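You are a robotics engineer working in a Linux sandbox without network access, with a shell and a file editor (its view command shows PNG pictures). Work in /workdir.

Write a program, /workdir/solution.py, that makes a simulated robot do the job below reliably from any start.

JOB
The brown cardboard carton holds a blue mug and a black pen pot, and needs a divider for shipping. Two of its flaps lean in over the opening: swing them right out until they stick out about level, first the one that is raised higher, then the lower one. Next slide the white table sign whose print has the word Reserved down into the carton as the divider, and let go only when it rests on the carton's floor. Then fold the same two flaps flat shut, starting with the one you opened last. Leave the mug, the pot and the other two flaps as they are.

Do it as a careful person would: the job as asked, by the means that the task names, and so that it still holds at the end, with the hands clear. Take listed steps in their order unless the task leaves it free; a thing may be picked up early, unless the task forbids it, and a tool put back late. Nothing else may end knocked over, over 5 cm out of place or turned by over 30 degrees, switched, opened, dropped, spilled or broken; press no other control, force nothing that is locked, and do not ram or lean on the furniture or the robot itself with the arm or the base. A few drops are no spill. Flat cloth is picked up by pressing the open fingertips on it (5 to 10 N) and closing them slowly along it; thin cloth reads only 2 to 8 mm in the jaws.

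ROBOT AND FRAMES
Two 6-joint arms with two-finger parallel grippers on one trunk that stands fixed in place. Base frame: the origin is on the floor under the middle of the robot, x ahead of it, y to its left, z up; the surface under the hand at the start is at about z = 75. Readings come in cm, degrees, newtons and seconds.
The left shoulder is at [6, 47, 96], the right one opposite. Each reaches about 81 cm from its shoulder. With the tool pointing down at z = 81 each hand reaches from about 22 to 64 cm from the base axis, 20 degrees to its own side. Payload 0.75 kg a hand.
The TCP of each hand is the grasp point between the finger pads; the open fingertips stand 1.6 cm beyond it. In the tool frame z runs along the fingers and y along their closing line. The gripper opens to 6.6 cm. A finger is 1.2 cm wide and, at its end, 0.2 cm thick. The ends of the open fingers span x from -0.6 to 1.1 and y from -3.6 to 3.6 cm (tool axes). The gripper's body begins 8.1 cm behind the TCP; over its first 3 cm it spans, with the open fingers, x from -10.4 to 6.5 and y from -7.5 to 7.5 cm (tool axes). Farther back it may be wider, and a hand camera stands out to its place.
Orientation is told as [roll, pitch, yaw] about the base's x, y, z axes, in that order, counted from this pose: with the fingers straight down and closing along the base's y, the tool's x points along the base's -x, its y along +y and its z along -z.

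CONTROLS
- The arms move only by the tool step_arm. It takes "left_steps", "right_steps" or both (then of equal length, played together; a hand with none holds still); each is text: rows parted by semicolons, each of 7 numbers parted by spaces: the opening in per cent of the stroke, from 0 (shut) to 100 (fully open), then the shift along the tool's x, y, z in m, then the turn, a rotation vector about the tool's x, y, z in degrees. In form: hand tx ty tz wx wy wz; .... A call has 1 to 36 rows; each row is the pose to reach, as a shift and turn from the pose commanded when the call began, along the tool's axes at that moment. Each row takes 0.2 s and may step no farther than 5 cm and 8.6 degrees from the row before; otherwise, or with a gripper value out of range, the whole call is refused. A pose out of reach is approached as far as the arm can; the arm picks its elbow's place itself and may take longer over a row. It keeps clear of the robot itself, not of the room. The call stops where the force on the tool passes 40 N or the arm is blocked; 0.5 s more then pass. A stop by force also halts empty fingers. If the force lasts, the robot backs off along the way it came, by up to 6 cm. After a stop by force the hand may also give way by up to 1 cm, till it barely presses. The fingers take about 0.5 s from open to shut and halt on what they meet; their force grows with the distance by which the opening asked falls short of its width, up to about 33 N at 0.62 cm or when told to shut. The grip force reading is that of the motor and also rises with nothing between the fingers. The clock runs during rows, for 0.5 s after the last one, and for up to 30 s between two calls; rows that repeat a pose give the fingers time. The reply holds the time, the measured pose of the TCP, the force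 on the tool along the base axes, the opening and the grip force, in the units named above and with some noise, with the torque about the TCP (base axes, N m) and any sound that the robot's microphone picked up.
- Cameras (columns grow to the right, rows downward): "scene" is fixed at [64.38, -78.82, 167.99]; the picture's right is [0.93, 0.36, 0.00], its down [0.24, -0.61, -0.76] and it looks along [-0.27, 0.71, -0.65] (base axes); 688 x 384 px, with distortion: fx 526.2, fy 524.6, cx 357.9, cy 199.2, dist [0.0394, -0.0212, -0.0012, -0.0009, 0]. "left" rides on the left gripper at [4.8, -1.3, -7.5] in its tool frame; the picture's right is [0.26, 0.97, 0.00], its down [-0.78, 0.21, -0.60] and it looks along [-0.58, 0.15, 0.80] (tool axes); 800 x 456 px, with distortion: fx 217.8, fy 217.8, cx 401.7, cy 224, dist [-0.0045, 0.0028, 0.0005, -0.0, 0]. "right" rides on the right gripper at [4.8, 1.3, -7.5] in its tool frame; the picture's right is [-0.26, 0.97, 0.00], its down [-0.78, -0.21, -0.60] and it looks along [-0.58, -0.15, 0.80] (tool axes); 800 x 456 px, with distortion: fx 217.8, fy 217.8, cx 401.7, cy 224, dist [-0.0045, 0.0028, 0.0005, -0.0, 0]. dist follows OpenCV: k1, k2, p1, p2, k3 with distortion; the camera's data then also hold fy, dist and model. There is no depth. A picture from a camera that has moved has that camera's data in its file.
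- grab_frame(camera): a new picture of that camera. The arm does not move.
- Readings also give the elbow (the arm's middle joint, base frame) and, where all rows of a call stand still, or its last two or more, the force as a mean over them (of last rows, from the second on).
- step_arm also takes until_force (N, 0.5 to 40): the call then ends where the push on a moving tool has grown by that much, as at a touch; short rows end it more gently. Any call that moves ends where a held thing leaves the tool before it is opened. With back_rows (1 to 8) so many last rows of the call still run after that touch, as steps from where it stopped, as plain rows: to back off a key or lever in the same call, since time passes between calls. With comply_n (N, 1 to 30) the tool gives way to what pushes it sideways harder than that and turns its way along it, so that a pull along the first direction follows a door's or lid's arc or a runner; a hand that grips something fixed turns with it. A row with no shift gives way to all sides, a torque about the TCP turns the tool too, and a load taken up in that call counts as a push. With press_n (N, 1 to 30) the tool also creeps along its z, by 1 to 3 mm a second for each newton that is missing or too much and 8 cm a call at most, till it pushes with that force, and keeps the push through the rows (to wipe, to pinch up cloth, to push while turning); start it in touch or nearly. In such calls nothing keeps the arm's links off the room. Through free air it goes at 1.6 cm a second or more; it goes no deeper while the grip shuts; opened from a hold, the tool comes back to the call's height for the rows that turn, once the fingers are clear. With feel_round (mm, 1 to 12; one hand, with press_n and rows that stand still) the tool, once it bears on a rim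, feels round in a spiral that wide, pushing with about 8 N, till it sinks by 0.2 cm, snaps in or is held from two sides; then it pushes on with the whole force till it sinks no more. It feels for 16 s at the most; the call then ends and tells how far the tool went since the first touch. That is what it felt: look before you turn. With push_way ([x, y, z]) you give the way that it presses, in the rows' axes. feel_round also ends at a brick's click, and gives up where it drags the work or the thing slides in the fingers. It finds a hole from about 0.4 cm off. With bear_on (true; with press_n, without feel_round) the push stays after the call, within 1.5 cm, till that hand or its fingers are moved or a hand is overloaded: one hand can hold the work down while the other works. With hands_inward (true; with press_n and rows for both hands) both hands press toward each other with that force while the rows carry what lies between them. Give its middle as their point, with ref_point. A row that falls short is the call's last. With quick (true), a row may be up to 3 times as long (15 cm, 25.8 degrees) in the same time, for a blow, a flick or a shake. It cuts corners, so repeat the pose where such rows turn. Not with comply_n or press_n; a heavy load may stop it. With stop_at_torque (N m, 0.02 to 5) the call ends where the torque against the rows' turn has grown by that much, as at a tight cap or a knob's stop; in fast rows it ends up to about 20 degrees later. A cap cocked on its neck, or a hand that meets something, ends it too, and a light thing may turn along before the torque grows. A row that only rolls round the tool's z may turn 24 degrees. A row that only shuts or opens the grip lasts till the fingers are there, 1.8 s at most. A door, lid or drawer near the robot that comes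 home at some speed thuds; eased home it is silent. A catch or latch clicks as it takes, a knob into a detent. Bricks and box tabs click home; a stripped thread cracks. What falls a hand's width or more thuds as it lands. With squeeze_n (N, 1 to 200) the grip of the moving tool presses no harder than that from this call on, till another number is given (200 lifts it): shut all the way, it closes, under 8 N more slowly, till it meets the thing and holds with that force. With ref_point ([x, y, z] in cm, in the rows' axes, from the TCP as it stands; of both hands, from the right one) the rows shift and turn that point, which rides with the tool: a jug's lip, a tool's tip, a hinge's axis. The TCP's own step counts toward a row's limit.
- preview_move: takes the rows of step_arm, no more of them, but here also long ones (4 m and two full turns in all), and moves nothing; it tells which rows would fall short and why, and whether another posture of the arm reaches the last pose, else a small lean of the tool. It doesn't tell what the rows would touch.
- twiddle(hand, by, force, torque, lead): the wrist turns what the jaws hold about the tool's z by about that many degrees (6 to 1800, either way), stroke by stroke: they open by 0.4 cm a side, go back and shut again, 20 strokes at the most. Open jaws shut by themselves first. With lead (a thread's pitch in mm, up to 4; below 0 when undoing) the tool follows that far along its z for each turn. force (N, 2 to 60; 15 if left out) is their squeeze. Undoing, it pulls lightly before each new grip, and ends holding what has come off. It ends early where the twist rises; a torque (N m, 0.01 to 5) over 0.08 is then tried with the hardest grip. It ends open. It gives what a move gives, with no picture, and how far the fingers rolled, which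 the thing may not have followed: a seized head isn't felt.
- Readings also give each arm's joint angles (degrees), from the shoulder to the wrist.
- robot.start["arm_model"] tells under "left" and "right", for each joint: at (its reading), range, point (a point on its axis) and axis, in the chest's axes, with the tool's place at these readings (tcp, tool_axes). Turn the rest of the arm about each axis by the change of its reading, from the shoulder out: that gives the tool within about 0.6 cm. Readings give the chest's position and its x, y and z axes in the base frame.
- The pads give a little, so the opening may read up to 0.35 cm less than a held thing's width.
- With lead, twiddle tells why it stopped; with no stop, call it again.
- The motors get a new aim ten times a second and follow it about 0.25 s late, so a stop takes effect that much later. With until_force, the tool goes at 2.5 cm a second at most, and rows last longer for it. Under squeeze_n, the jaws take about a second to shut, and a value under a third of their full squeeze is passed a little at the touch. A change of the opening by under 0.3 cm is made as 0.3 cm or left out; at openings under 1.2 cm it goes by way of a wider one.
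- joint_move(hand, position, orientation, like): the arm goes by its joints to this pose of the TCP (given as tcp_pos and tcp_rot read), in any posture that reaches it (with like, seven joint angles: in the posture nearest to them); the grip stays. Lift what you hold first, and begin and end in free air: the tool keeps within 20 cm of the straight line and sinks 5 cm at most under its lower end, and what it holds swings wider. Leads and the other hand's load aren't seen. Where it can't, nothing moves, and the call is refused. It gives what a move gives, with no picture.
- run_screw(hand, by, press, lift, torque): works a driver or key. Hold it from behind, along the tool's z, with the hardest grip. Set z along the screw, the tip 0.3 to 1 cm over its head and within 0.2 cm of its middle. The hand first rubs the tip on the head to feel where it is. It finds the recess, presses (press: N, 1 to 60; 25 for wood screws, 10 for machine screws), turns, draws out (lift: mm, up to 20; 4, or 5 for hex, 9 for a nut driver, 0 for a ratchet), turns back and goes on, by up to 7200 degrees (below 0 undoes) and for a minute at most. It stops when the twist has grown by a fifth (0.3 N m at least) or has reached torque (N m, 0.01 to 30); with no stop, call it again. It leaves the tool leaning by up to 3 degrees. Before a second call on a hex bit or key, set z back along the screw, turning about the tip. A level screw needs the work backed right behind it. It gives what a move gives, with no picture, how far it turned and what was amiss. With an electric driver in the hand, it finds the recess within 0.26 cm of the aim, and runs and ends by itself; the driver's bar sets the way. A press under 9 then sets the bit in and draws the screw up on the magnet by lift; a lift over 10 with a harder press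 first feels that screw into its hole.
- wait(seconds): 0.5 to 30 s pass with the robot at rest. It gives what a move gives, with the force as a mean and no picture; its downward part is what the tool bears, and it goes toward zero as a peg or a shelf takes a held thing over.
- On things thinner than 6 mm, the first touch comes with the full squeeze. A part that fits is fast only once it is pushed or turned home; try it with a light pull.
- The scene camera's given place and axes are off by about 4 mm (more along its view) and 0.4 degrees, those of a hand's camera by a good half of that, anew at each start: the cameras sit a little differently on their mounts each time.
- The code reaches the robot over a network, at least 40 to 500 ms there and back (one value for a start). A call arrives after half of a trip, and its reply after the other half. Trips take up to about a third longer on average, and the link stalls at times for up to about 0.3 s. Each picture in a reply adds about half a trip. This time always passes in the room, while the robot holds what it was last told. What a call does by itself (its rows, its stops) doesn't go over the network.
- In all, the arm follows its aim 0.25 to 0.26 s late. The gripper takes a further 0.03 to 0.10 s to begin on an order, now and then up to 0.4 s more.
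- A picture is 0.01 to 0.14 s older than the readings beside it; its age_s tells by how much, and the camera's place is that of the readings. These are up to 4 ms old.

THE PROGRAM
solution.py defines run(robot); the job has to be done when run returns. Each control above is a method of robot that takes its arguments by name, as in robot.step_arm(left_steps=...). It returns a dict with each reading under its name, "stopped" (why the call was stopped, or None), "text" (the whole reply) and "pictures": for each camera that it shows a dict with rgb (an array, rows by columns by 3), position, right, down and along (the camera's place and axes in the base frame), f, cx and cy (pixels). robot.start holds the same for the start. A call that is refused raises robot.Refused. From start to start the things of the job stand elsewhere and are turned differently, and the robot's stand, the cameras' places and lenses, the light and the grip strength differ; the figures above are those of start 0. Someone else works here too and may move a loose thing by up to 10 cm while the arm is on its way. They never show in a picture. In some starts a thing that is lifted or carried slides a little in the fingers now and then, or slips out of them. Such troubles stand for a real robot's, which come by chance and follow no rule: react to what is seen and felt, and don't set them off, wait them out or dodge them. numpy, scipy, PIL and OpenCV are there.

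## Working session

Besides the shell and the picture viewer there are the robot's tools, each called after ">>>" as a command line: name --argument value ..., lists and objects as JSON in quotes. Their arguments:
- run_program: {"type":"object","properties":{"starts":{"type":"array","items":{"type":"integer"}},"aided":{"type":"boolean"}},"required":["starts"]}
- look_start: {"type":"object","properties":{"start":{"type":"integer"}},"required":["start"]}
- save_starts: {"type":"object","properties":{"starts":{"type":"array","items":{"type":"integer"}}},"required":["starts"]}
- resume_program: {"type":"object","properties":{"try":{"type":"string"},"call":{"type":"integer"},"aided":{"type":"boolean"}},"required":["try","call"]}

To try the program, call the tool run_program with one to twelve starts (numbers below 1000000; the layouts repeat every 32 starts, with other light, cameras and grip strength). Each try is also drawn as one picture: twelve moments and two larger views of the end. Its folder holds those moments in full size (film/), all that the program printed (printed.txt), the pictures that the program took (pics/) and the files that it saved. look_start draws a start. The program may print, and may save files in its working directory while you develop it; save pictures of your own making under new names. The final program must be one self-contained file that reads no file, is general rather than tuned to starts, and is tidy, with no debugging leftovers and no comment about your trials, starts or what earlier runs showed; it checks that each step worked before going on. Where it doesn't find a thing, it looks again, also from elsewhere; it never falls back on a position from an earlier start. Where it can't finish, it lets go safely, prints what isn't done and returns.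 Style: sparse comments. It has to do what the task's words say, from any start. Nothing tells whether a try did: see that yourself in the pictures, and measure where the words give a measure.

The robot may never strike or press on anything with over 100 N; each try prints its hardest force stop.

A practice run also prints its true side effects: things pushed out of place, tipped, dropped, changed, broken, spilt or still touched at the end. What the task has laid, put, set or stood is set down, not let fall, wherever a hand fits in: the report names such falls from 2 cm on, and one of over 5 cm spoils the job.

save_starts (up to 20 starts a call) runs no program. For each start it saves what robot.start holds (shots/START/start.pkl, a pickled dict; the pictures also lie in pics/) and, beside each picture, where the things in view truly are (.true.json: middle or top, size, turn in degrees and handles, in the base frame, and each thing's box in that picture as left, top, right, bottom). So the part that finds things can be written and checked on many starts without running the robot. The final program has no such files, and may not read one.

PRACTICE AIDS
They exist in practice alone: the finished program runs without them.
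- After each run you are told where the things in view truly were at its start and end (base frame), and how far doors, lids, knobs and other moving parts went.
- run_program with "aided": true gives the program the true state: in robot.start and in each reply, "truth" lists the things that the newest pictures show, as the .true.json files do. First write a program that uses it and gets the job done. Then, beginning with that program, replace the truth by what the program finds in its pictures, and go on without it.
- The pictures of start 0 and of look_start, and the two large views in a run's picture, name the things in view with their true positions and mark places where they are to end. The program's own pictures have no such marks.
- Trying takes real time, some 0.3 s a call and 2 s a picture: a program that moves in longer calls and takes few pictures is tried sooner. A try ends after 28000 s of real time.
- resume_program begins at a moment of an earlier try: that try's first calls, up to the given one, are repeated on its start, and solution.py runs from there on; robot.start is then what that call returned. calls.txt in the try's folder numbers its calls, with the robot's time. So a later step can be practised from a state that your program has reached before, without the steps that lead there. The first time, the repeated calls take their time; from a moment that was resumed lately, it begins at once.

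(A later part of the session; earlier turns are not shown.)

```bash
cd /workdir && cat dev/p6_job.py
```

```text
# ---------------------------------------------------------------- the job

class Scene:
    """What is known about the desk, and the looking that keeps it up to date."""
    LEGIBLE = 0.55

    def __init__(self, robot):
        self.robot = robot
        self.hands = [Hand(robot, 'left'), Hand(robot, 'right')]
        self.scene, self.calibrated = camera_pose(robot.start['pictures']['scene']), False
        self.carton = self.desk = self.sign = self.home = self.doubted = None
        self.looks, self.touched = 0, False

    def other(self, hand):
        return self.hands[hand is self.hands[0]]

    def holder(self):
        return next((hand for hand in self.hands if hand.held is not None), None)

    def free_hands(self, point, reach=95):
        """The empty hands that could look at the point, the nearer one first."""
        hands = sorted((hand for hand in self.hands if hand.held is None), key=lambda hand: np.linalg.norm(point - hand.shoulder))
        return hands[:1] + [hand for hand in hands[1:] if np.linalg.norm(point - hand.shoulder) < reach]

    def sign_pose(self):
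        holder = self.holder()
        return self.sign if holder is None else holder.tool(holder.q) @ holder.held

    def room(self):
        """Obstacles other than the carton and the sign; what has not been seen yet is given a wide berth."""
        if self.desk is None:
            return STAND + [block([64, -200, 0], [200, 200, 110]), block([0, -200, 0], [200, 200, 86 if self.carton else 104])]
        return STAND + self.desk.solids()

    def sign_solids(self):
        T = self.sign_pose()
        return [block([0, -200, 0], [200, 200, TABLE + Sign.HEIGHT])] if T is None else Sign.solids(T)

    def solids(self, hand):
        solids, other = self.room(), self.other(hand)
        if self.carton:
            solids += self.carton.solids() if self.calibrated else [block([-16, -16, 0], [16, 16, 29], self.carton.pose)]
        if hand.held is None:
            solids += self.sign_solids()
        if self.carton and np.abs(other.goal - other.offset - Hand.PARK).max() > 10:
            solids += other.solids()
        return solids

    def faces(self, without=None):
        return self.carton.faces(without) + (self.desk.faces() if self.desk else [])

    def go(self, hand, q):
        hand.go(q, self.solids(hand), 3.0 if hand.held is None else 2.0)

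    def park(self, hand):
        if hand.held is None:
            self.go(hand, Hand.PARK + hand.offset)

    def view(self, hand=None):
        """A new picture from that hand's camera or else from the scene camera."""
        name = hand.side if hand else 'scene'
        picture = self.robot.grab_frame(camera=name)['pictures'][name]
        if hand is None:
            view = View(picture, (0.15, 0.1) if self.calibrated else (0.4, 0.4), self.scene)
        else:
            view = View(picture, (0.35, 0.7) if self.calibrated else (1.5, 3.0), hand.tool(hand.q) @ hand.mount)
            view.joints = hand.q - hand.offset
        view.hand = hand
        for each in self.hands:
            view.hide(*each.balls(each.q, each.shape(each.width)))
        return view

    def look(self, hands, points, far, normal=UP, slant=(0, 41), faces=(), earlier=()):
        """Take a picture of the points with whichever of the hands can do it best."""
        self.looks += 1
        places = [view.pose[:3, 3] for view in earlier]
        plans = [plan_look(hand, points, far, normal, slant, faces, self.solids(hand), places, self.looks) for hand in hands]
        best = np.argmin([cost for _, cost in plans])
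        hand = hands[best]
        self.go(hand, plans[best][0])
        hand.opening = 0.0
        hand.stay(3)
        return self.view(hand)

    def look_at_carton(self, hand, earlier=()):
        return self.look([hand], carry(self.carton.pose, grid((-12, 13, 24), (-12, 13, 24), (6, 19, 12))), 45, earlier=earlier)

    def look_at_flap(self, hand, i, earlier):
        frame = self.carton.flap(i)
        return self.look([hand], carry(frame, grid((0, 1), (-13, 14, 13), (3, 14, 10))), 38, frame[:3, 0], (41, 70),
                         self.faces(i), earlier)

    def look_at_sign(self, hands, T, earlier, far=26):
        return self.look(hands, carry(T, grid((-10, 11, 10), (0, 1), (1.5, 11, 8.5))), far, T[:3, 1], (0, 41), self.faces(), earlier)

    def desk_views(self):
        """Pictures of one strip of the desk after another, and then of each again from elsewhere."""
        views = []
        for x, y in [(34, 25), (56, 25), (34, -30), (56, -30), (45, 55), (45, 0)] * 2:
            hand = self.hands[y < 0 or (y == 0 and len(views) < 6)]
            self.park(self.other(hand))
            strip = grid((-11, 12, 11), (-24, 25, 16), (0, 1)) + [x, y, TABLE + 5]
            views.append(self.look([hand], strip, 48, UP, (10, 45), self.faces() if self.carton else [], views[-6:-5]))
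            yield views[-1]

    # ---- the carton and the desk

    def find_carton(self):
        for view in chain([self.view()], self.desk_views()):
            place = search_carton([view], grid((28, 74, 2), (-56, 40, 2), (0, 360, 5)), Carton.LEANING)
            carton, found = orient_carton([view], Carton(*place, *Carton.LEANING), range(0, 360, 90))
            if share(found) > 0.7 and found[0, 0] > 50:
                self.carton = carton
                return
        raise Trouble('the carton was not found')

    def carton_views(self):
        """Pictures of the carton from all three cameras, each with the pose from which it fits."""
        views = [self.view()]
        for hand in self.free_hands(self.carton.pose[:3, 3], np.inf):
            taken = []
            while len(taken) < 6 and sum(view.hand is hand for view in views) < 3:
                taken.append(self.look_at_carton(hand, taken))
                carton, found = orient_carton(views + taken[-1:], self.carton, range(0, 360, 90 if len(views) < 3 else 360))
                if share(found) > 0.7 and found[0, 0] > 35:
                    views.append(taken[-1])
                    self.carton = carton
            self.park(hand)
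            if not self.still_there(views[0]):
                raise Setback('the carton was moved')
        if len(views) < 3:
            raise Setback('the hand cameras do not show the carton')
        return views

    def still_there(self, before):
        states = [fit(carton_outline, self.carton.state, np.array([1.5, 1.5, 3, 2, 2, 2, 2]), [view]) for view in (before, self.view())]
        return np.abs(states[0][0] - states[1][0])[:2].max() < 1.0 and share(states[1][3]) > share(states[0][3]) - 0.15

    def calibrate(self, views):
        """Find the joints' offsets and the scene camera's true pose from pictures of the carton."""
        views[0].doubt = np.repeat([1.5, 1.5], 3)
        state, _, cameras, _ = fit(carton_outline, self.carton.state, np.array([1e-3] * 3 + [3] * 4), views, (6, 4, 3, 2))
        rim = shift(z=Carton.HEIGHT)
        measured = inv(np.array(cameras)) @ Carton(*state).pose @ rim
        doubt = np.r_[3, 3, 3, [0.4] * 6, [0.6, 0.6, 0.6, 3, 3, 3] * 2]

        def poses(x):
            offsets = dict(zip(self.hands, x[9:].reshape(2, 6)))
            return [view.hand.tool(view.joints + offsets[view.hand]) @ view.hand.mount if view.hand
                    else self.scene @ twist(x[3:9]) for view in views]

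        def misfit(x):
            expected = inv(np.array(poses(x))) @ on_desk(state[:3] + x[:3]) @ rim
            errors = np.array([untwist(T) for T in inv(measured) @ expected]) / [0.4, 0.4, 0.4, 0.9, 0.9, 0.9]
            return np.r_[x / doubt, (errors / (1 + (errors / 3) ** 2) ** 0.25).ravel()]

        x = least_squares(misfit, 0 * doubt).x
        for view, pose in zip(views, poses(x)):
            view.pose, view.doubt = pose, np.repeat([0.35, 0.7], 3)
        for hand, offset in zip(self.hands, x[9:].reshape(2, 6)):
            hand.recalibrate(offset)
        self.carton = Carton(*state[:3] + x[:3], *state[3:])
        self.scene = views[0].pose = self.carton.pose @ rim @ inv(measured[0])
        self.calibrated, self.home = True, self.carton.state[:2]

    def find_desk(self, views):
        lines, _, faces = desk_outline([0, 0, 0])
        places = grid((60, 110, 1.0), (-70, 10, 1.0), (0, 1))
        totals = scores(lambda X: sum(edge_score(view, on_desk(X) @ shift(z=-TABLE), lines, faces) for view in views), places)
        self.desk = Desk(*fit(desk_outline, places[totals.argmax()], np.array([2, 2, 0.5]), views, (5, 4, 3))[0])

    def adopt(self, carton):
        """Take over a new measurement. Where someone else has put the carton is where it belongs."""
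        moved = carton.state[:2] - self.carton.state[:2]
        if not self.touched and np.hypot(*moved) > 2.5:
            self.home = self.home + moved
        self.carton, self.touched = carton, False

    def unmoved(self, hand=None):
        """A glance at the carton. Returns False if it shows that the carton has moved."""
        seen = track_carton([self.view()] + ([self.view(hand)] if hand else []), self.carton)
        return not seen or (np.abs(seen.state - self.carton.state)[:3] < [1.5, 1.5, 4]).all()

    def see_carton(self, hand, flap=None, span=None):
        """Measure the carton anew; a flap that has been swung is sought over that span of angles."""
        views = []
        for attempt in range(6):
            by_flap = flap is not None and attempt % 3 < 2
            views.append(self.look_at_flap(hand, flap, views) if by_flap else self.look_at_carton(hand, views))
            if attempt or not by_flap:
                seen = track_carton(views + [self.view()], self.carton, flap, span)
                if seen and (attempt >= 3 or np.abs(seen.angles - self.carton.angles).max() < 12):
                    return self.adopt(seen)
            if attempt in (1, 3) and self.other(hand).held is None:
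                self.park(hand)
                hand = self.other(hand)
        raise Setback('the carton cannot be made out')

    # ---- the sign

    def sign_candidates(self, views, places, rests, enough):
        """Poses of signs in the pictures, the clearest first."""
        poses = (on_desk(places)[:, None] @ rests).reshape(-1, 4, 4)
        middles = (poses @ shift(z=Sign.HEIGHT / 2))[:, :3, 3]
        free = distance(middles + 2 * UP, self.carton.solids()) > 1
        poses, middles, faces = poses[free], middles[free], self.faces()
        totals = scores(lambda T: sum(np.maximum(sign_score(view, T, faces, 3), -0.5) for view in views), poses)
        for _ in range(3):
            best = totals.argmax()
            if totals[best] < 1.0:
                return
            totals[np.linalg.norm(middles - middles[best], axis=1) < 9] = -9
            T, found, _ = fit_resting(views, poses[best], faces)
            if found > enough:
                yield T

    def inspect_sign(self, T, rests, legible):
        """Look at a sign from close by. Returns its pose and how well it shows the word."""
        views, match = [], 0.0
        while len(views) < (3 if match else 1 if legible else 2):
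            view = self.look_at_sign(self.free_hands(T[:3, 3]), T, views)
            views.append(view)
            near = grid((-12, 13, 1.2), (-12, 13, 1.2), (0, 180, 6)) + [*T[:2, 3], 0]
            for T in self.sign_candidates([view], near, rests, 0.6):
                T, found, left = fit_resting(views + [self.view()], T, self.faces())
                match = max(match, word_match(view, T))
                if found > 0.75 and left[:2].max() < 0.8 and match >= legible:
                    return T, match
                break
            self.park(self.other(view.hand))
        return (T, match) if match else (None, 0.0)

    def find_sign(self, views, rests):
        """Search the part of the desk that the arms reach for the sign with the word on it."""
        places = grid((20, 85, 1.2), (-80, 80, 1.2), (0, 180, 6))
        places = places[(places[:, 0] < self.desk.pose[0, 3] - 3) & (np.hypot(places[:, 0], np.abs(places[:, 1]) - 47) < 82)]
        tried, best = [], (0.45, None)
        for views in chain([views], ([view, self.view()] for view in self.desk_views())):
            for T in self.sign_candidates(views, places, rests, 0.45):
                if sum(apart(T, other)[0] < 7 for other in tried) < 2:
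                    tried.append(T)
                    T, match = self.inspect_sign(T, rests, self.LEGIBLE)
                    if match >= self.LEGIBLE:
                        return T
                    best = max(best, (match, T), key=lambda pair: pair[0])
        if best[1] is None:
            raise Trouble('the sign was not found')
        return best[1]

    def see_sign(self):
        """Measure where the sign rests, and search for it if it is not there."""
        last, self.sign = self.sign, None
        if last is not None:
            self.sign = self.inspect_sign(last, Sign.RESTS[:1], 0)[0]
        if self.sign is None:
            self.sign = self.find_sign([self.view()], Sign.RESTS)

    def see_held(self, holder):
        """Measure how the sign sits in the hand, with the other hand's camera."""
        views, T = [], self.sign_pose()
        for doubt in (1.5, 4.0, 4.0):
            views.append(self.look_at_sign([self.other(holder)], T, views, 30))
            seen, found, left = fit_sign(views + [self.view()], T, (doubt, 0.45, 1.5, 1.5, 5.5 + doubt, 1.5), self.faces())
            if found > 0.7 and left[4] < 2.5:
                break
        if found > 0.5:
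            holder.held = inv(holder.tool(holder.q)) @ seen

    def survey(self):
        self.carton = None
        for hand in self.hands:
            hand.anchor()
            self.park(hand)
        self.find_carton()
        views = self.carton_views()
        self.calibrate(views)
        self.find_desk(views)
        self.sign = self.find_sign(views, Sign.RESTS[:1])


class Job(Scene):
    OPEN, SHUT = 95.0, -91.5
    HOPELESS = 25   # a plan that costs more would hit something or fall short

    def glance(self):
        if not self.unmoved():
            self.see_carton(self.free_hands(self.carton.pose[:3, 3])[0])

    def approach(self, hand, opening, q):
        """Bring the hand to a place next to the carton. Returns whether the carton is still as planned for."""
        self.park(self.other(hand))
        if self.unmoved():
            hand.jaws(opening)
            self.go(hand, q)
            hand.settle()
            if self.unmoved(hand):
                return True
        self.see_carton(hand)
        return False

    # ---- the carton

    def slide(self, move):
        """Slide the carton along one of its axes. Returns whether a hand can do that."""
        divided = self.divided()
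        path, cost, hand = plan_slide(self.hands, self.carton, move, self.room() + ([] if divided else self.sign_solids()))
        if cost < self.HOPELESS and self.approach(hand, 0.0, path[0]):
            before, self.touched = self.carton, True
            if not hand.follow(path[1:-1], 0.15):
                self.carton = before.slid(move)
                hand.follow(path[-1:], 1.0)
            self.see_carton(hand)
            if divided:
                self.sign = self.carton.pose @ inv(before.pose) @ self.sign
        return cost < self.HOPELESS

    def make_room(self, i):
        """Slide the carton till flap i has room to swing out, and take the sign out of its way."""
        for _ in range(4):
            move = room_needed(self.hands, self.carton, i, self.OPEN, self.room())
            cartons = [self.carton.slid(part * move) for part in np.linspace(0, 1, 5)]
            gaps = [distance(carry(self.sign, Sign.BALLS[:, :3]), carton.solids()).min() for carton in cartons]
            if self.holder() or min(gaps) < min(gaps[0] - 0.5, 2.0):
                self.pick(0)
                self.set_aside([cartons[0], cartons[-1].with_flap(0, self.OPEN).with_flap(1, self.OPEN)])
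            if not move.any() or not self.slide(move):
                return

    def put_back(self):
        for _ in range(6):
            left = (self.home - self.carton.state[:2]) @ self.carton.pose[:2, :2]
            moves = sorted((move for move in np.diag(left) if np.hypot(*move) > 1.8), key=lambda move: -np.hypot(*move))
            if not any(self.slide(move) for move in moves):
                break
        if np.hypot(*(self.home - self.carton.state[:2])) > 4:
            raise Trouble('the carton is out of its place')

    # ---- the flaps

    def stroke(self, i, goal):
        """One stroke of flap i toward the goal; its end is gentle."""
        cost, hand, finger, path, end = plan_swing(self.hands, self.carton, i, goal, self.room() + self.sign_solids())
        if cost > self.HOPELESS:
            raise Setback('no hand gets at the flap')
        if not self.approach(hand, Arm.OPEN * abs(finger), path[0]):
            return
        begin, self.touched = self.carton.angles[i], True
        angles = np.r_[begin, np.linspace(begin, end, len(path) - 2)]
        if hand.follow(path[1:-1], np.select([angles[1:] < min(-80, begin), angles[1:] > max(70, begin)], [0.15, 0.5], 1.2)):
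            end = angles[np.abs(path[:-1] - hand.q).sum(1).argmin()]
        else:
            hand.follow(path[-1:], 1.0)
        self.carton = self.carton.with_flap(i, max(end, -90))
        self.see_carton(hand, i, (min(begin, end) - 15, max(begin, end) + 20))

    def swing(self, i, goal):
        def left():
            return (goal - self.carton.angles[i]) * np.sign(goal)

        idle = 0
        while left() > 4.5 and idle < (2 if left() < 30 else 5):
            if goal > 0:
                self.make_room(i)
            before = left()
            self.stroke(i, goal)
            idle += before - left() < 8
        if left() > (30 if goal > 0 else 8):
            raise Trouble('a flap stays at %.0f degrees' % self.carton.angles[i])

    # ---- the sign

    def divided(self):
        """Whether the sign stands across the carton, between the mug and the pot."""
        if self.sign is None or self.holder():
            return False
        T = inv(self.carton.pose) @ self.sign
        return (np.abs(T[:3, 3]) < [4.5, 5, 2]).all() and abs(T[1, 0]) > 0.8 and T[2, 2] > 0.95

    def take(self, hand, T, grip):
        """Take hold of the sign, which is at about T. Returns its pose."""
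        opening = Sign.opening(T) if self.holder() is None else Arm.OPEN
        hand.jaws(opening)
        self.go(hand, hand.solve(T @ grip @ shift(z=-6))[0])
        hand.settle()
        if grip[2, 2] < -0.3:
            aside, clear = edge_aside(self.view(hand), T, grip[0, 3])
            if clear > 0.15 and abs(aside) < 2:
                T = T @ shift(y=aside)
                hand.glide(T @ grip @ shift(z=-5), 1.0)
            elif self.holder() is None and (self.doubted is None or apart(self.doubted, T)[0] > 2):
                self.doubted = T
                raise Setback('the sign does not show under the hand')
        hand.glide(T @ grip, 1.0)
        hand.settle()
        hand.jaws(0.0)
        if not Hand.EMPTY < hand.width < 1.0:
            hand.jaws(opening)
            hand.glide(T @ grip @ shift(z=-6), 1.5)
            raise Setback('the fingers missed the sign')
        return T

    def pick(self, onward):
        """Pick the sign up by the grip that is best with these onward costs."""
        if self.holder():
            return
        grips, own = all_grips()
        cost = [pick_costs(hand, grips, self.sign, self.carton, self.room()) for hand in self.hands] + np.maximum(onward, own)
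        which, best = np.unravel_index(cost.argmin(), cost.shape)
        if cost.min() > 3 * self.HOPELESS:
            raise Setback('no hand gets at the sign')
        hand = self.hands[which]
        self.park(self.other(hand))
        self.sign = self.take(hand, self.sign, grips[best])
        hand.held = inv(hand.tool(hand.q)) @ self.sign
        hand.glide(shift(z=0.6) @ hand.tool(hand.goal), 0.5)
        hand.glide(way_out(self.sign, self.carton) @ hand.tool(hand.goal), 1.0)
        hand.glide(shift(z=2.5) @ hand.tool(hand.goal), 1.0)

    def next_grip(self, hand, onward):
        """The grip by which the other hand should take the sign over, if that is better than keeping it."""
        grip, grips = inv(hand.held), all_grips()[0]
        passed = passing_costs(hand, grip, grips) + onward[1 - self.hands.index(hand)]
        if passed.min() < place_costs(hand, grip[None], self.carton, self.room(), 500)[1][0]:
            return grips[passed.argmin()]

    def hand_over(self, giver, onward):
        taker = self.other(giver)
        self.park(taker)
        for measured in (False, True, True):
            grip = self.next_grip(giver, onward)
            if grip is None:
                return
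            if measured and pose_cost(taker, self.sign_pose() @ grip, taker.shape(Arm.OPEN), self.room() + self.carton.solids()) < 8:
                break
            T, cost = plan_handover(giver, giver.held, taker, grip, self.room() + self.carton.solids(), self.desk)
            self.go(giver, giver.solve(T @ inv(giver.held))[0])
            self.see_held(giver)
        T = self.take(taker, self.sign_pose(), grip)
        giver.held, taker.held = None, inv(taker.tool(taker.q)) @ T
        giver.jaws(4.0)
        giver.glide(giver.tool(giver.goal) @ shift(z=-6), 1.5)

    def set_down(self, hand, place):
        """Lower the sign to that pose till it bears on what is under it, then let go."""
        T = place @ inv(hand.held)
        self.go(hand, hand.solve(shift(z=4) @ T)[0])
        hand.settle()
        hand.glide(shift(z=3) @ T, 0.5)
        heights = [hand.tool(hand.q)[2, 3] - T[2, 3]]
        for step, z in enumerate(np.arange(2.5, -4, -0.5), 1):
            hand.glide(shift(z=z) @ T, 0.5)
            heights.append(hand.tool(hand.q)[2, 3] - T[2, 3])
            if heights[-1] - heights[0] + 0.5 * step > 0.8 and heights[-2] - heights[-1] < 0.3:
                break
        else:
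            hand.glide(shift(z=4) @ T, 1.0)
            raise Setback('the sign did not come to rest')
        hand.glide(shift(z=z + 0.4) @ T, 0.5)
        grip, hand.held = inv(hand.held), None
        self.sign = np.matmul(*at_rest(place))
        hand.jaws(3.5)
        hand.glide(shift(z=heights[-1]) @ T @ shift(z=-5.5), 1.0)
        if grip[2, 2] < -0.3 and edge_aside(self.view(hand), self.sign, grip[0, 3])[1] < 0.15:
            self.see_sign()

    def set_aside(self, cartons):
        hand = self.holder()
        self.set_down(hand, plan_aside(hand, hand.held, self.sign_pose()[:3, 3], cartons, self.room()))

    def place_sign(self):
        onward = onward_costs(self.hands, self.carton, self.room())
        if not self.holder():
            self.see_sign()
            if self.divided():
                return
            self.pick(onward)
        for _ in range(4):
            hand = self.holder()
            if self.next_grip(hand, onward) is None:
                self.see_held(hand)
                if self.next_grip(hand, onward) is None:
                    break
            self.hand_over(hand, onward)
        hand = self.holder()
        self.glance()
        self.park(self.other(hand))
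        places, costs = place_costs(hand, inv(hand.held)[None], self.carton, self.room(), 3000)
        if costs[0] > 2 * self.HOPELESS:
            self.set_aside([self.carton])
            raise Setback('the sign sits badly in the hand')
        self.set_down(hand, places[0])
        if not self.divided():
            raise Setback('the sign does not stand in the carton')

    # ---- the whole

    def recover(self):
        """Bring what is known up to date after a setback."""
        for hand in self.hands:
            if hand.lost():
                self.sign, hand.held = None, None
        if self.calibrated:
            self.touched = True
            self.see_carton(self.free_hands(self.carton.pose[:3, 3])[0])
            if self.sign is None:
                self.see_sign()

    def insist(self, step, *args):
        for attempt in range(6):
            try:
                if attempt:
                    self.recover()
                return step(*args)
            except Setback as setback:
                print('Setback: %s.' % setback)
        raise Trouble('it went wrong again and again')

    def open_flaps(self):
        self.order = np.argsort(-self.carton.angles[:2])
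        for i in self.order:
            self.insist(self.swing, i, self.OPEN)

    def shut_flaps(self):
        for i in self.order[::-1]:
            self.insist(self.swing, i, self.SHUT)

    def withdraw(self):
        if self.holder():
            self.set_aside([self.carton])
        for hand in self.hands:
            self.park(hand)

    def run(self):
        steps = [('finding the things', lambda: self.insist(self.survey)),
                 ('opening the flaps', self.open_flaps),
                 ('standing the sign in the carton', lambda: self.insist(self.place_sign)),
                 ('shutting the flaps', self.shut_flaps),
                 ('sliding the carton back', lambda: self.insist(self.put_back))]
        try:
            while steps:
                steps[0][1]()
                del steps[0]
        except (Trouble, self.robot.Refused) as trouble:
            print('Not done (%s): %s.' % (trouble, ', '.join(name for name, _ in steps)))
        try:
            self.insist(self.withdraw)
        except (Trouble, self.robot.Refused) as trouble:
            print('The hands are not clear (%s).' % trouble)


def run(robot):
    Job(robot).run()
```

```bash
cd /workdir && cat dev/p1_math.py dev/p2_world.py dev/p5_move.py
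```

```text
"""Open a carton's two leaning flaps, stand the Reserved sign in it as a divider, and shut them again.

Lengths are in cm and angles in degrees. A pose is a 4 x 4 matrix in the base frame.
"""
from itertools import chain

import cv2
import numpy as np
from PIL import Image, ImageDraw, ImageFont
from scipy.optimize import least_squares
from scipy.spatial.transform import Rotation

TABLE = 75.0
UP = np.array([0.0, 0.0, 1.0])


class Trouble(Exception):
    """A step could not be done."""


class Setback(Trouble):
    """Something went amiss that another look and another attempt may put right."""


# ---------------------------------------------------------------- geometry

def spin(axis, angle):
    """Poses turned about the x, y or z axis (0, 1, 2)."""
    a = np.radians(angle)
    i, j = (axis + 1) % 3, (axis + 2) % 3
    T = np.broadcast_to(np.eye(4), np.shape(a) + (4, 4)).copy()
    T[..., i, i] = T[..., j, j] = np.cos(a)
    T[..., j, i] = np.sin(a)
    T[..., i, j] = -T[..., j, i]
    return T


def shift(x=0.0, y=0.0, z=0.0):
    v = np.stack(np.broadcast_arrays(x, y, z), -1)
    T = np.broadcast_to(np.eye(4), v.shape[:-1] + (4, 4)).copy()
    T[..., :3, 3] = v
    return T


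def twist(v):
    """Pose from a shift and a rotation vector."""
    T = shift(*v[:3])
    T[:3, :3] = Rotation.from_rotvec(v[3:], degrees=True).as_matrix()
    return T


def untwist(T):
    return np.r_[T[:3, 3], Rotation.from_matrix(T[:3, :3]).as_rotvec(degrees=True)]


def inv(T):
    out = np.array(T)
    out[..., :3, :3] = np.swapaxes(T[..., :3, :3], -1, -2)
    out[..., :3, 3] = -(out[..., :3, :3] @ T[..., :3, 3:])[..., 0]
    return out


def carry(T, points):
    return points @ np.swapaxes(T[..., :3, :3], -1, -2) + T[..., None, :3, 3]


def apart(A, B):
    """Distance and angle between two poses."""
    v = untwist(inv(A) @ B)
    return np.linalg.norm(v[:3]), np.linalg.norm(v[3:])


def on_desk(X):
    return shift(X[..., 0], X[..., 1], TABLE) @ spin(2, X[..., 2])


def grid(*ranges):
    return np.stack(np.meshgrid(*(np.arange(*r) for r in ranges)), -1).reshape(-1, len(ranges)).astype(float)


def lack(value, wanted):
    return np.maximum(wanted - value, 0.0)


def block(lo, hi, T=np.eye(4), padding=0.0):
    """A solid: the inverse of its middle's pose, its half sizes and a rounded padding."""
    lo, hi = np.minimum(lo, hi), np.maximum(lo, hi)
    return inv(T @ shift(*(lo + hi) / 2)).astype(np.float32), ((hi - lo) / 2).astype(np.float32), float(padding)


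def distance(points, solids):
    """Distance from points to the nearest solid, negative inside."""
    flat = np.ascontiguousarray(points.reshape(-1, 3).T, np.float32)
    best = np.full(flat.shape[1], 99.0, np.float32)
    for T, half, padding in solids:
        d = np.abs(T[:3, :3] @ flat + T[:3, 3:]) - half[:, None]
        inside = np.minimum(np.maximum(np.maximum(d[0], d[1]), d[2]), 0)
        d = np.maximum(d, 0) ** 2
        best = np.minimum(best, np.sqrt(d[0] + d[1] + d[2]) + inside - padding)
    return best.reshape(points.shape[:-1])


def minimise(cost, lo, hi, size=100, rounds=60, seeds=(), seed=0):
    """Differential evolution; cost takes one candidate a row."""
    rng = np.random.default_rng(seed)
    lo, hi = np.asarray(lo, float), np.asarray(hi, float)
    X = np.vstack([np.reshape(seeds, (-1, len(lo))), rng.uniform(lo, hi, (size, len(lo)))])
    C = cost(X)
    keep = np.argsort(C)[:size]
    X, C = X[keep], C[keep]
    for _ in range(rounds):
        elite = X[np.argsort(C)[rng.integers(size // 6, size=size)]]
        a, b = rng.integers(size, size=(2, size))
        trial = X + rng.uniform(0.35, 0.9, (size, 1)) * (elite - X + X[a] - X[b])
        trial = np.clip(np.where(rng.random(X.shape) < 0.9, trial, X), lo, hi)
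        tried = cost(trial)
        better = tried < C
        X[better], C[better] = trial[better], tried[better]
    return X[C.argmin()], C.min()


# ---------------------------------------------------------------- the things

class Carton:
    """Its y runs across the two side flaps (0, 1), its x to the upright (2) and the hanging (3) end flap.

    A flap's angle is 0 upright, 90 level outward and -90 shut.
    """
    HALF_X, HALF_Y, HEIGHT, FLOOR, CARD = 14.3, 14.5, 14.0, 0.4, 0.3
    # per flap: way out, hinge's distance from the middle, hinge's height, half width, length
    FLAPS = [(-90, 14.4, 13.5, 13.9, 13.7), (90, 14.4, 13.5, 13.9, 13.7),
             (0, 14.2, 14.0, 14.5, 15.2), (180, 14.1, 14.0, 14.5, 12.9)]
    LEANING = (-45, -45, 3, 128)   # the flaps' angles to begin a search from

    def __init__(self, x, y, yaw, *angles):
        self.state = np.array([x, y, yaw, *angles], float)
        self.pose = shift(x, y, TABLE) @ spin(2, yaw)
        self.angles = self.state[3:]

    def with_flap(self, i, angle):
        state = self.state.copy()
        state[3 + i] = angle
        return Carton(*state)

    def slid(self, move):
        return Carton(*(self.pose @ shift(*move))[:2, 3], *self.state[2:])

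    def flap(self, i, angle=None):
        """Flap's frame: x is the way it opens, y its hinge, z runs to its free edge."""
        way, out, high = self.FLAPS[i][:3]
        return self.pose @ spin(2, way) @ shift(out, 0, high) @ spin(1, self.angles[i] if angle is None else angle)

    def flap_points(self, i, angles):
        half, length = self.FLAPS[i][3:]
        return carry(self.flap(i, angles), grid((0, 1), (-1, 1.1, 0.2), (0.25, 1.1, 0.25)) * [0, half, length])

    def flap_solid(self, i):
        half, length = self.FLAPS[i][3:]
        return block([-self.CARD / 2, -half, 0], [self.CARD / 2, half, length], self.flap(i))

    def faces(self, without=None):
        """Flaps and walls, each flat along its own x."""
        out = [self.flap_solid(i) for i in range(4) if i != without]
        for way, far, high, half, _ in self.FLAPS:
            out.append(block([far - self.CARD / 2, -half - 0.2, 0], [far + self.CARD / 2, half + 0.2, high],
                             self.pose @ spin(2, way)))
        return out

    def solids(self, without=None):
        out = self.faces(without)
        out.append(block([5.5, -3.5, 0], [13.5, 3.5, 10.2], self.pose))
        out.append(block([-5.6, -3.5, 0], [-13.5, 3.5, 10.0], self.pose))
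        out.append(block([-8.8, 0, 0], [-10.2, 7.8, 9.0], self.pose))
        return out


class Sign:
    """Its frame lies in the middle of its foot: x runs along it, z up."""
    HALF, FOOT, HEIGHT = 10.0, 2.5, 10.8
    BANDS = (0.6, 1.6, 9.0, 10.6)
    BALLS = np.array([[x, y, z, 0.3] for x in (-9.8, -5, 0, 5, 9.8)
                      for y, z in ((-2.3, 0.2), (2.3, 0.2), (0, 3.5), (0, 7), (0, 10.6))])
    RESTS = shift(z=[0, 2.44, 2.44]) @ spin(0, [0, 103, -103])   # standing, or fallen on either face

    @classmethod
    def solids(cls, T):
        return [block([-cls.HALF, -0.3, 0], [cls.HALF, 0.3, cls.HEIGHT], T),
                block([-cls.HALF, -cls.FOOT, 0], [cls.HALF, cls.FOOT, 0.4], T)]

    @classmethod
    def grip(cls, along, depth, slant, turned):
        """Tool pose in the sign's frame for a grip on its top edge."""
        return shift(along, 0, cls.HEIGHT - depth) @ spin(1, slant + 180) @ spin(2, 180 * turned)

    @classmethod
    def foot_grip(cls, along, side, slant, turned):
        return shift(along, side * (cls.FOOT - 0.3), 0.2) @ spin(0, -90 * side) @ spin(1, slant + 180) @ spin(2, 180 * turned)

    @staticmethod
    def opening(T):
        """How wide the jaws open to pick the sign up from that pose."""
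        return Arm.OPEN if T[2, 2] > 0.5 else 4.5


class Desk:
    """Two screens stand along the desk's middle; the frame lies under the round shelf between them."""
    SCREENS, TOP, RAIL, SHELF, RADIUS, HALF = [(50.5, 124), (-13.5, -86)], 33.0, 12.5, 14.5, 9.3, 60.0

    def __init__(self, x, y, yaw):
        self.pose = shift(x, y, TABLE) @ spin(2, yaw)

    def faces(self):
        return [block([-1, a, self.RAIL], [1, b, self.TOP], self.pose) for a, b in self.SCREENS]

    def solids(self):
        out = [block([-2.0, a - 4 * np.sign(a), 0], [2.0, b, self.TOP], self.pose) for a, b in self.SCREENS]
        out += [block([-9.6, -3.9, 12], [9.6, 3.9, self.SHELF], self.pose @ spin(2, turn)) for turn in (0, 45, 90, 135)]
        out.append(block([-6, -4, 14], [6, 4, 17.5], self.pose, 1.5))
        return out + [block([-2, 6, 0], [2, 11, 12], self.pose), block([-self.HALF - 30, -200, -9], [self.HALF, 200, 0], self.pose)]


STAND = [block([-25, -62, 70], [18, 62, 84]), block([-24, -4, 80], [-17, 4, 190]),
         block([-10, 39, 80], [13, 55, 93]), block([-10, -39, 80], [13, -55, 93])]


# ---------------------------------------------------------------- the arms

class Arm:
    """Kinematics and shape of one arm. A joint vector holds the six moving joints."""
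    CROOK, OPEN = 11.23, 6.6
    # balls (x, y, z, radius) in the tool frame
    FINGER = np.array([[0.2, 0.2, 1.1, 0.55], [0.1, 0.55, -0.4, 1.0], [-0.8, 0.9, -2.2, 1.1], [0.8, 0.9, -2.2, 1.1],
                       [-1.4, 1.45, -4.3, 1.45], [1.4, 1.45, -4.3, 1.45]])
    RIDGES = np.array([[x, y, -7.7] for x in (-2.8, 2.6) for y in (-2.6, 2.6)])   # of the shut fingers, from their tip
    BODY = np.array([[0, y, -8.4, 2.3] for y in (-6, -3, 0, 3, 6)] + [
        [5.0, 0, -7.7, 2.0], [-8.6, 0, -11, 3.3], [-4.5, 0, -12, 2.2], [-1, 0, -11.5, 3.2],
        [0, 0, -15.5, 3.2], [0, 0, -20, 3.8]])

    def __init__(self, start, side):
        model = start['arm_model'][side]
        points = np.array(model['point'] + [model['tcp']]) @ np.array(start['chest axes']) + start['chest position']
        self.side = side
        self.mirror = -1.0 if side == 'left' else 1.0
        self.shoulder = points[1]
        self.upper, self.fore, self.hand = np.linalg.norm(np.diff(points[[1, 3, 5, 7]], axis=0), axis=1)
        self.lo, self.hi = np.array(model['range'])[[0, 1, 3, 4, 5, 6]].T + [[8], [-8]]
        # one branch only: elbow up, wrist bent and away from its singular pose
        self.lo[2], self.hi[2], self.lo[4], self.hi[4] = self.CROOK + 12, 155, 12, 120

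    def links(self, q):
        """Tool poses, elbows and wrists."""
        q, m = np.asarray(q, float), self.mirror
        base = shift(*self.shoulder) @ spin(2, m * q[..., 0])
        elbow = base @ spin(1, q[..., 1] + self.CROOK - 90) @ shift(self.upper)
        wrist = elbow @ spin(1, q[..., 2] - self.CROOK) @ shift(self.fore)
        tool = wrist @ spin(0, m * q[..., 3]) @ spin(1, q[..., 4]) @ spin(0, m * q[..., 5])
        return tool @ (shift(self.hand) @ spin(1, 90)), elbow[..., :3, 3], wrist[..., :3, 3]

    def tool(self, q):
        return self.links(q)[0]

    def solve(self, T):
        """Joints for tool poses, and the reach left over."""
        v = T[..., :3, 3] - self.hand * T[..., :3, 2] - self.shoulder
        d, a, b = np.linalg.norm(v, axis=-1), self.upper, self.fore
        bend = np.arccos(np.clip((d * d - a * a - b * b) / (2 * a * b), -1, 1))
        yaw = np.arctan2(v[..., 1], v[..., 0])
        rise = np.arcsin(v[..., 2] / d) + np.arctan2(b * np.sin(bend), a + b * np.cos(bend))
        W = spin(1, np.degrees(rise - bend)) @ spin(2, -np.degrees(yaw)) @ T @ spin(1, -90)
        q = np.stack([self.mirror * yaw, np.pi / 2 - rise, bend,
                      self.mirror * np.arctan2(W[..., 1, 0], -W[..., 2, 0]),
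                      np.arccos(np.clip(W[..., 0, 0], -1, 1)),
                      self.mirror * np.arctan2(W[..., 0, 1], W[..., 0, 2])], -1)
        return np.degrees(q) + [0, -self.CROOK, self.CROOK, 0, 0, 0], a + b - d

    def stretch(self, q):
        """How far the wrist is out from the upright axis through the shoulder."""
        return self.upper * np.sin(np.radians(q[..., 1] + self.CROOK)) + self.fore * np.sin(np.radians(q[..., 1] + q[..., 2]))

    def strain(self, q, spare=9.0):
        """Penalty for poses near the ends of the reach or of a joint's range."""
        beyond = (lack(q, self.lo + [6, 6, -99, 6, 6, 6]) + lack(self.hi - 6, q)).sum(-1)
        return (0.3 * lack(spare, 3.0) ** 2 + 40 * lack(spare, 0.8) + 0.05 * beyond ** 2
                + 0.3 * lack(self.stretch(q), 14) ** 2)

    def shape(self, width=0.0, held=None):
        """Balls that make up the hand, with the sign if it is held at that pose in the tool frame."""
        balls = [(self.FINGER + [0, width / 2, 0, 0]) * [1, s, 1, 1] for s in (1, -1)] + [self.BODY]
        if held is not None:
            balls.append(np.c_[carry(held, Sign.BALLS[:, :3]), Sign.BALLS[:, 3]])
        return np.vstack(balls)

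    def balls(self, q, shape):
        """Middles and radii of balls that cover the hand and the links."""
        T, elbow, wrist = self.links(q)
        part = np.linspace(0, 0.83, 6)[:, None]
        fore = elbow[..., None, :] + part * (wrist - elbow)[..., None, :]
        upper = self.shoulder + part[3:] * (elbow - self.shoulder)[..., None, :]
        radii = np.r_[shape[:, 3], 4.5, 3.5, 3.2, 3.2, 4.0, 4.0, 3.5, 3.5, 3.5]
        return np.concatenate([carry(T, shape[:, :3]), fore, upper], -2), radii

    def clearance(self, q, shape, solids):
        middles, radii = self.balls(q, shape)
        return (distance(middles, solids) - radii).min(-1)


# ---------------------------------------------------------------- moving

class Hand(Arm):
    """An arm under control. Its joints are the true ones: the readings plus offsets that the cameras tell."""
    PARK = np.array([-10.0, -35.0, 100.0, 0.0, 110.0, -10.0])
    DOWN, EMPTY = spin(1, 180), 0.12

    def __init__(self, robot, side):
        super().__init__(robot.start, side)
        self.robot, self.offset, self.opening, self.held = robot, np.zeros(6), self.OPEN, None
        self.read(robot.start)
        self.mount = inv(self.tool(self.q)) @ camera_pose(robot.start['pictures'][side])
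        self.goal, self.way, self.trim = self.q, np.zeros(6), np.zeros(6)

    def read(self, reply):
        T = shift(*reply[self.side + '_tcp_pos'])
        T[:3, :3] = Rotation.from_euler('xyz', reply[self.side + '_tcp_rot'], degrees=True).as_matrix()
        self.reading = T @ self.DOWN
        self.q = np.delete(reply[self.side + '_joint angles'], 2) + self.offset
        self.width, self.force = reply[self.side + '_width'], np.array(reply[self.side + '_contact_force'])

    def recalibrate(self, offset):
        self.q, self.goal, self.offset = self.q + offset - self.offset, self.goal + offset - self.offset, offset

    def body(self):
        return self.shape(self.opening if self.held is None else 0.4, self.held)

    def solids(self):
        return [block(middle, middle, padding=radius) for middle, radius in zip(*self.balls(self.q, self.shape(self.width)))]

    def command(self, q):
        """Joints to ask for so that the soft arm, with its sag and friction, ends up at q."""
        out = self.stretch(q)
        sag = np.array([0, 0.033 * out - 0.25, 0.33, 0, 0, 0])
        friction = np.array([0.2, 0.4 + 0.013 * out, 0.38, 0.18, 0.22, 0.18])
        return q - self.offset - sag + friction * self.way + self.trim

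    def anchor(self):
        """Give an absolute command, so that the pose from which rows count is known."""
        joints = self.command(self.goal)
        self.aim = self.tool(joints)
        turn = Rotation.from_matrix((self.aim @ self.DOWN)[:3, :3]).as_euler('xyz', degrees=True)
        try:
            self.read(self.robot.joint_move(hand=self.side, position=self.aim[:3, 3].tolist(), orientation=turn.tolist(),
                                            like=np.insert(joints, 2, 0).tolist()))
        except self.robot.Refused:
            self.aim = self.reading

    def lost(self):
        return self.held is not None and self.width < self.EMPTY

    def send(self, commands):
        """Play rows of joints. Returns why the call ended early, if it did."""
        poses = self.tool(np.array(commands))
        rows = ['%.1f %.5f %.5f %.5f %.3f %.3f %.3f' % (100 * self.opening / self.OPEN, *v[:3] / 100, *v[3:])
                for v in map(untwist, inv(self.aim) @ poses)]
        reply = self.robot.step_arm(**{self.side + '_steps': ';'.join(rows)})
        self.read(reply)
        self.aim = poses[-1]
        if reply['stopped'] or 'out of reach' in reply['text']:
            self.aim, self.goal, self.way, self.trim = self.reading, self.q, np.zeros(6), np.zeros(6)
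            return reply['stopped'] or 'a pose was out of reach'
        return 'the sign slipped out' if self.lost() else None

    def play(self, path, pace):
        T = self.tool(path)
        far, turn = np.transpose([apart(a, b) for a, b in zip(T, T[1:])])
        time = np.max([far / pace, turn / np.minimum(5.0, 2.2 * pace + 0.5), np.abs(np.diff(path, axis=0)).max(1) / 7], 0)
        time = np.r_[0, np.cumsum(time + 1e-6)]
        beats = np.linspace(0, time[-1], int(np.ceil(time[-1])) + 1)[1:]
        steps = np.transpose([np.interp(beats, time, joint) for joint in path.T])
        for k in range(0, len(steps), 28):
            commands = []
            for q in steps[k:k + 28]:
                self.way += np.clip((q - self.goal) / 0.15, np.maximum(-1 - self.way, -1.2), np.minimum(1 - self.way, 1.2))
                self.goal = q
                commands.append(self.command(q))
            stopped = self.send(commands)
            if stopped:
                return stopped

    def follow(self, path, pace=3.0):
        """Go along a joint path by about pace cm a row. If stopped, back off along it and return why."""
        path = np.vstack([self.goal, path])
        stopped = self.play(path, pace)
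        if stopped:
            came = path[:max(1, np.abs(path - self.q).sum(1).argmin())][::-1]
            near = np.linalg.norm((self.tool(came) - self.tool(self.q))[:, :3, 3], axis=1) < 5
            if not self.lost():
                self.play(np.vstack([self.q, came[:np.cumprod(near).sum() + 1]]), 1.5)
            self.anchor()
        return stopped

    def move(self, path, pace=3.0):
        stopped = self.follow(path, pace)
        if stopped:
            raise Setback('the %s arm was stopped: %s' % (self.side, stopped))

    def glide(self, T, pace):
        """Take the tool straight to T."""
        here = self.tool(self.goal)
        v = untwist(inv(here) @ T)
        self.move(self.solve(np.array([here @ twist(v * t) for t in np.linspace(0, 1, 9)[1:]]))[0], pace)

    def go(self, q, solids, pace=3.0):
        """Go to the joints q by a way that keeps clear of the solids, and slowly where it is near them."""
        if np.abs(q - self.goal).max() < 0.5:
            return
        best = None
        for seed in range(4):
            path, gap = plan_transit(self, self.goal, q, self.body(), solids, seed)
            margin = gap.min() - min(gap[0] - 0.3, gap[-1] - 0.3, 2.5)
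            if best is None or margin > best[0]:
                best = margin, path, gap
            if margin > 0:
                break
        if best[0] < -2.0:
            raise Setback('the %s arm has no free way' % self.side)
        self.trim = np.zeros(6)
        self.move(best[1], np.clip(0.45 * best[2], 1.0, pace))

    def settle(self):
        """Trim the command till the joints are where they should be."""
        for _ in range(3):
            far, turn = apart(self.tool(self.q), self.tool(self.goal))
            if far < 0.3 and turn < 1.0:
                break
            error = self.q - self.goal
            off = np.abs(error) > 0.2
            self.way = np.where(off, -np.sign(error), self.way)
            self.trim = np.clip(self.trim - 0.8 * error * off, -1.5, 1.5)
            self.stay(2)

    def stay(self, rows):
        stopped = self.send([self.command(self.goal)] * rows)
        if stopped:
            self.anchor()
            raise Setback('the %s arm was stopped: %s' % (self.side, stopped))

    def jaws(self, opening):
        if opening != self.opening:
            self.opening = opening
            self.stay(4)
```

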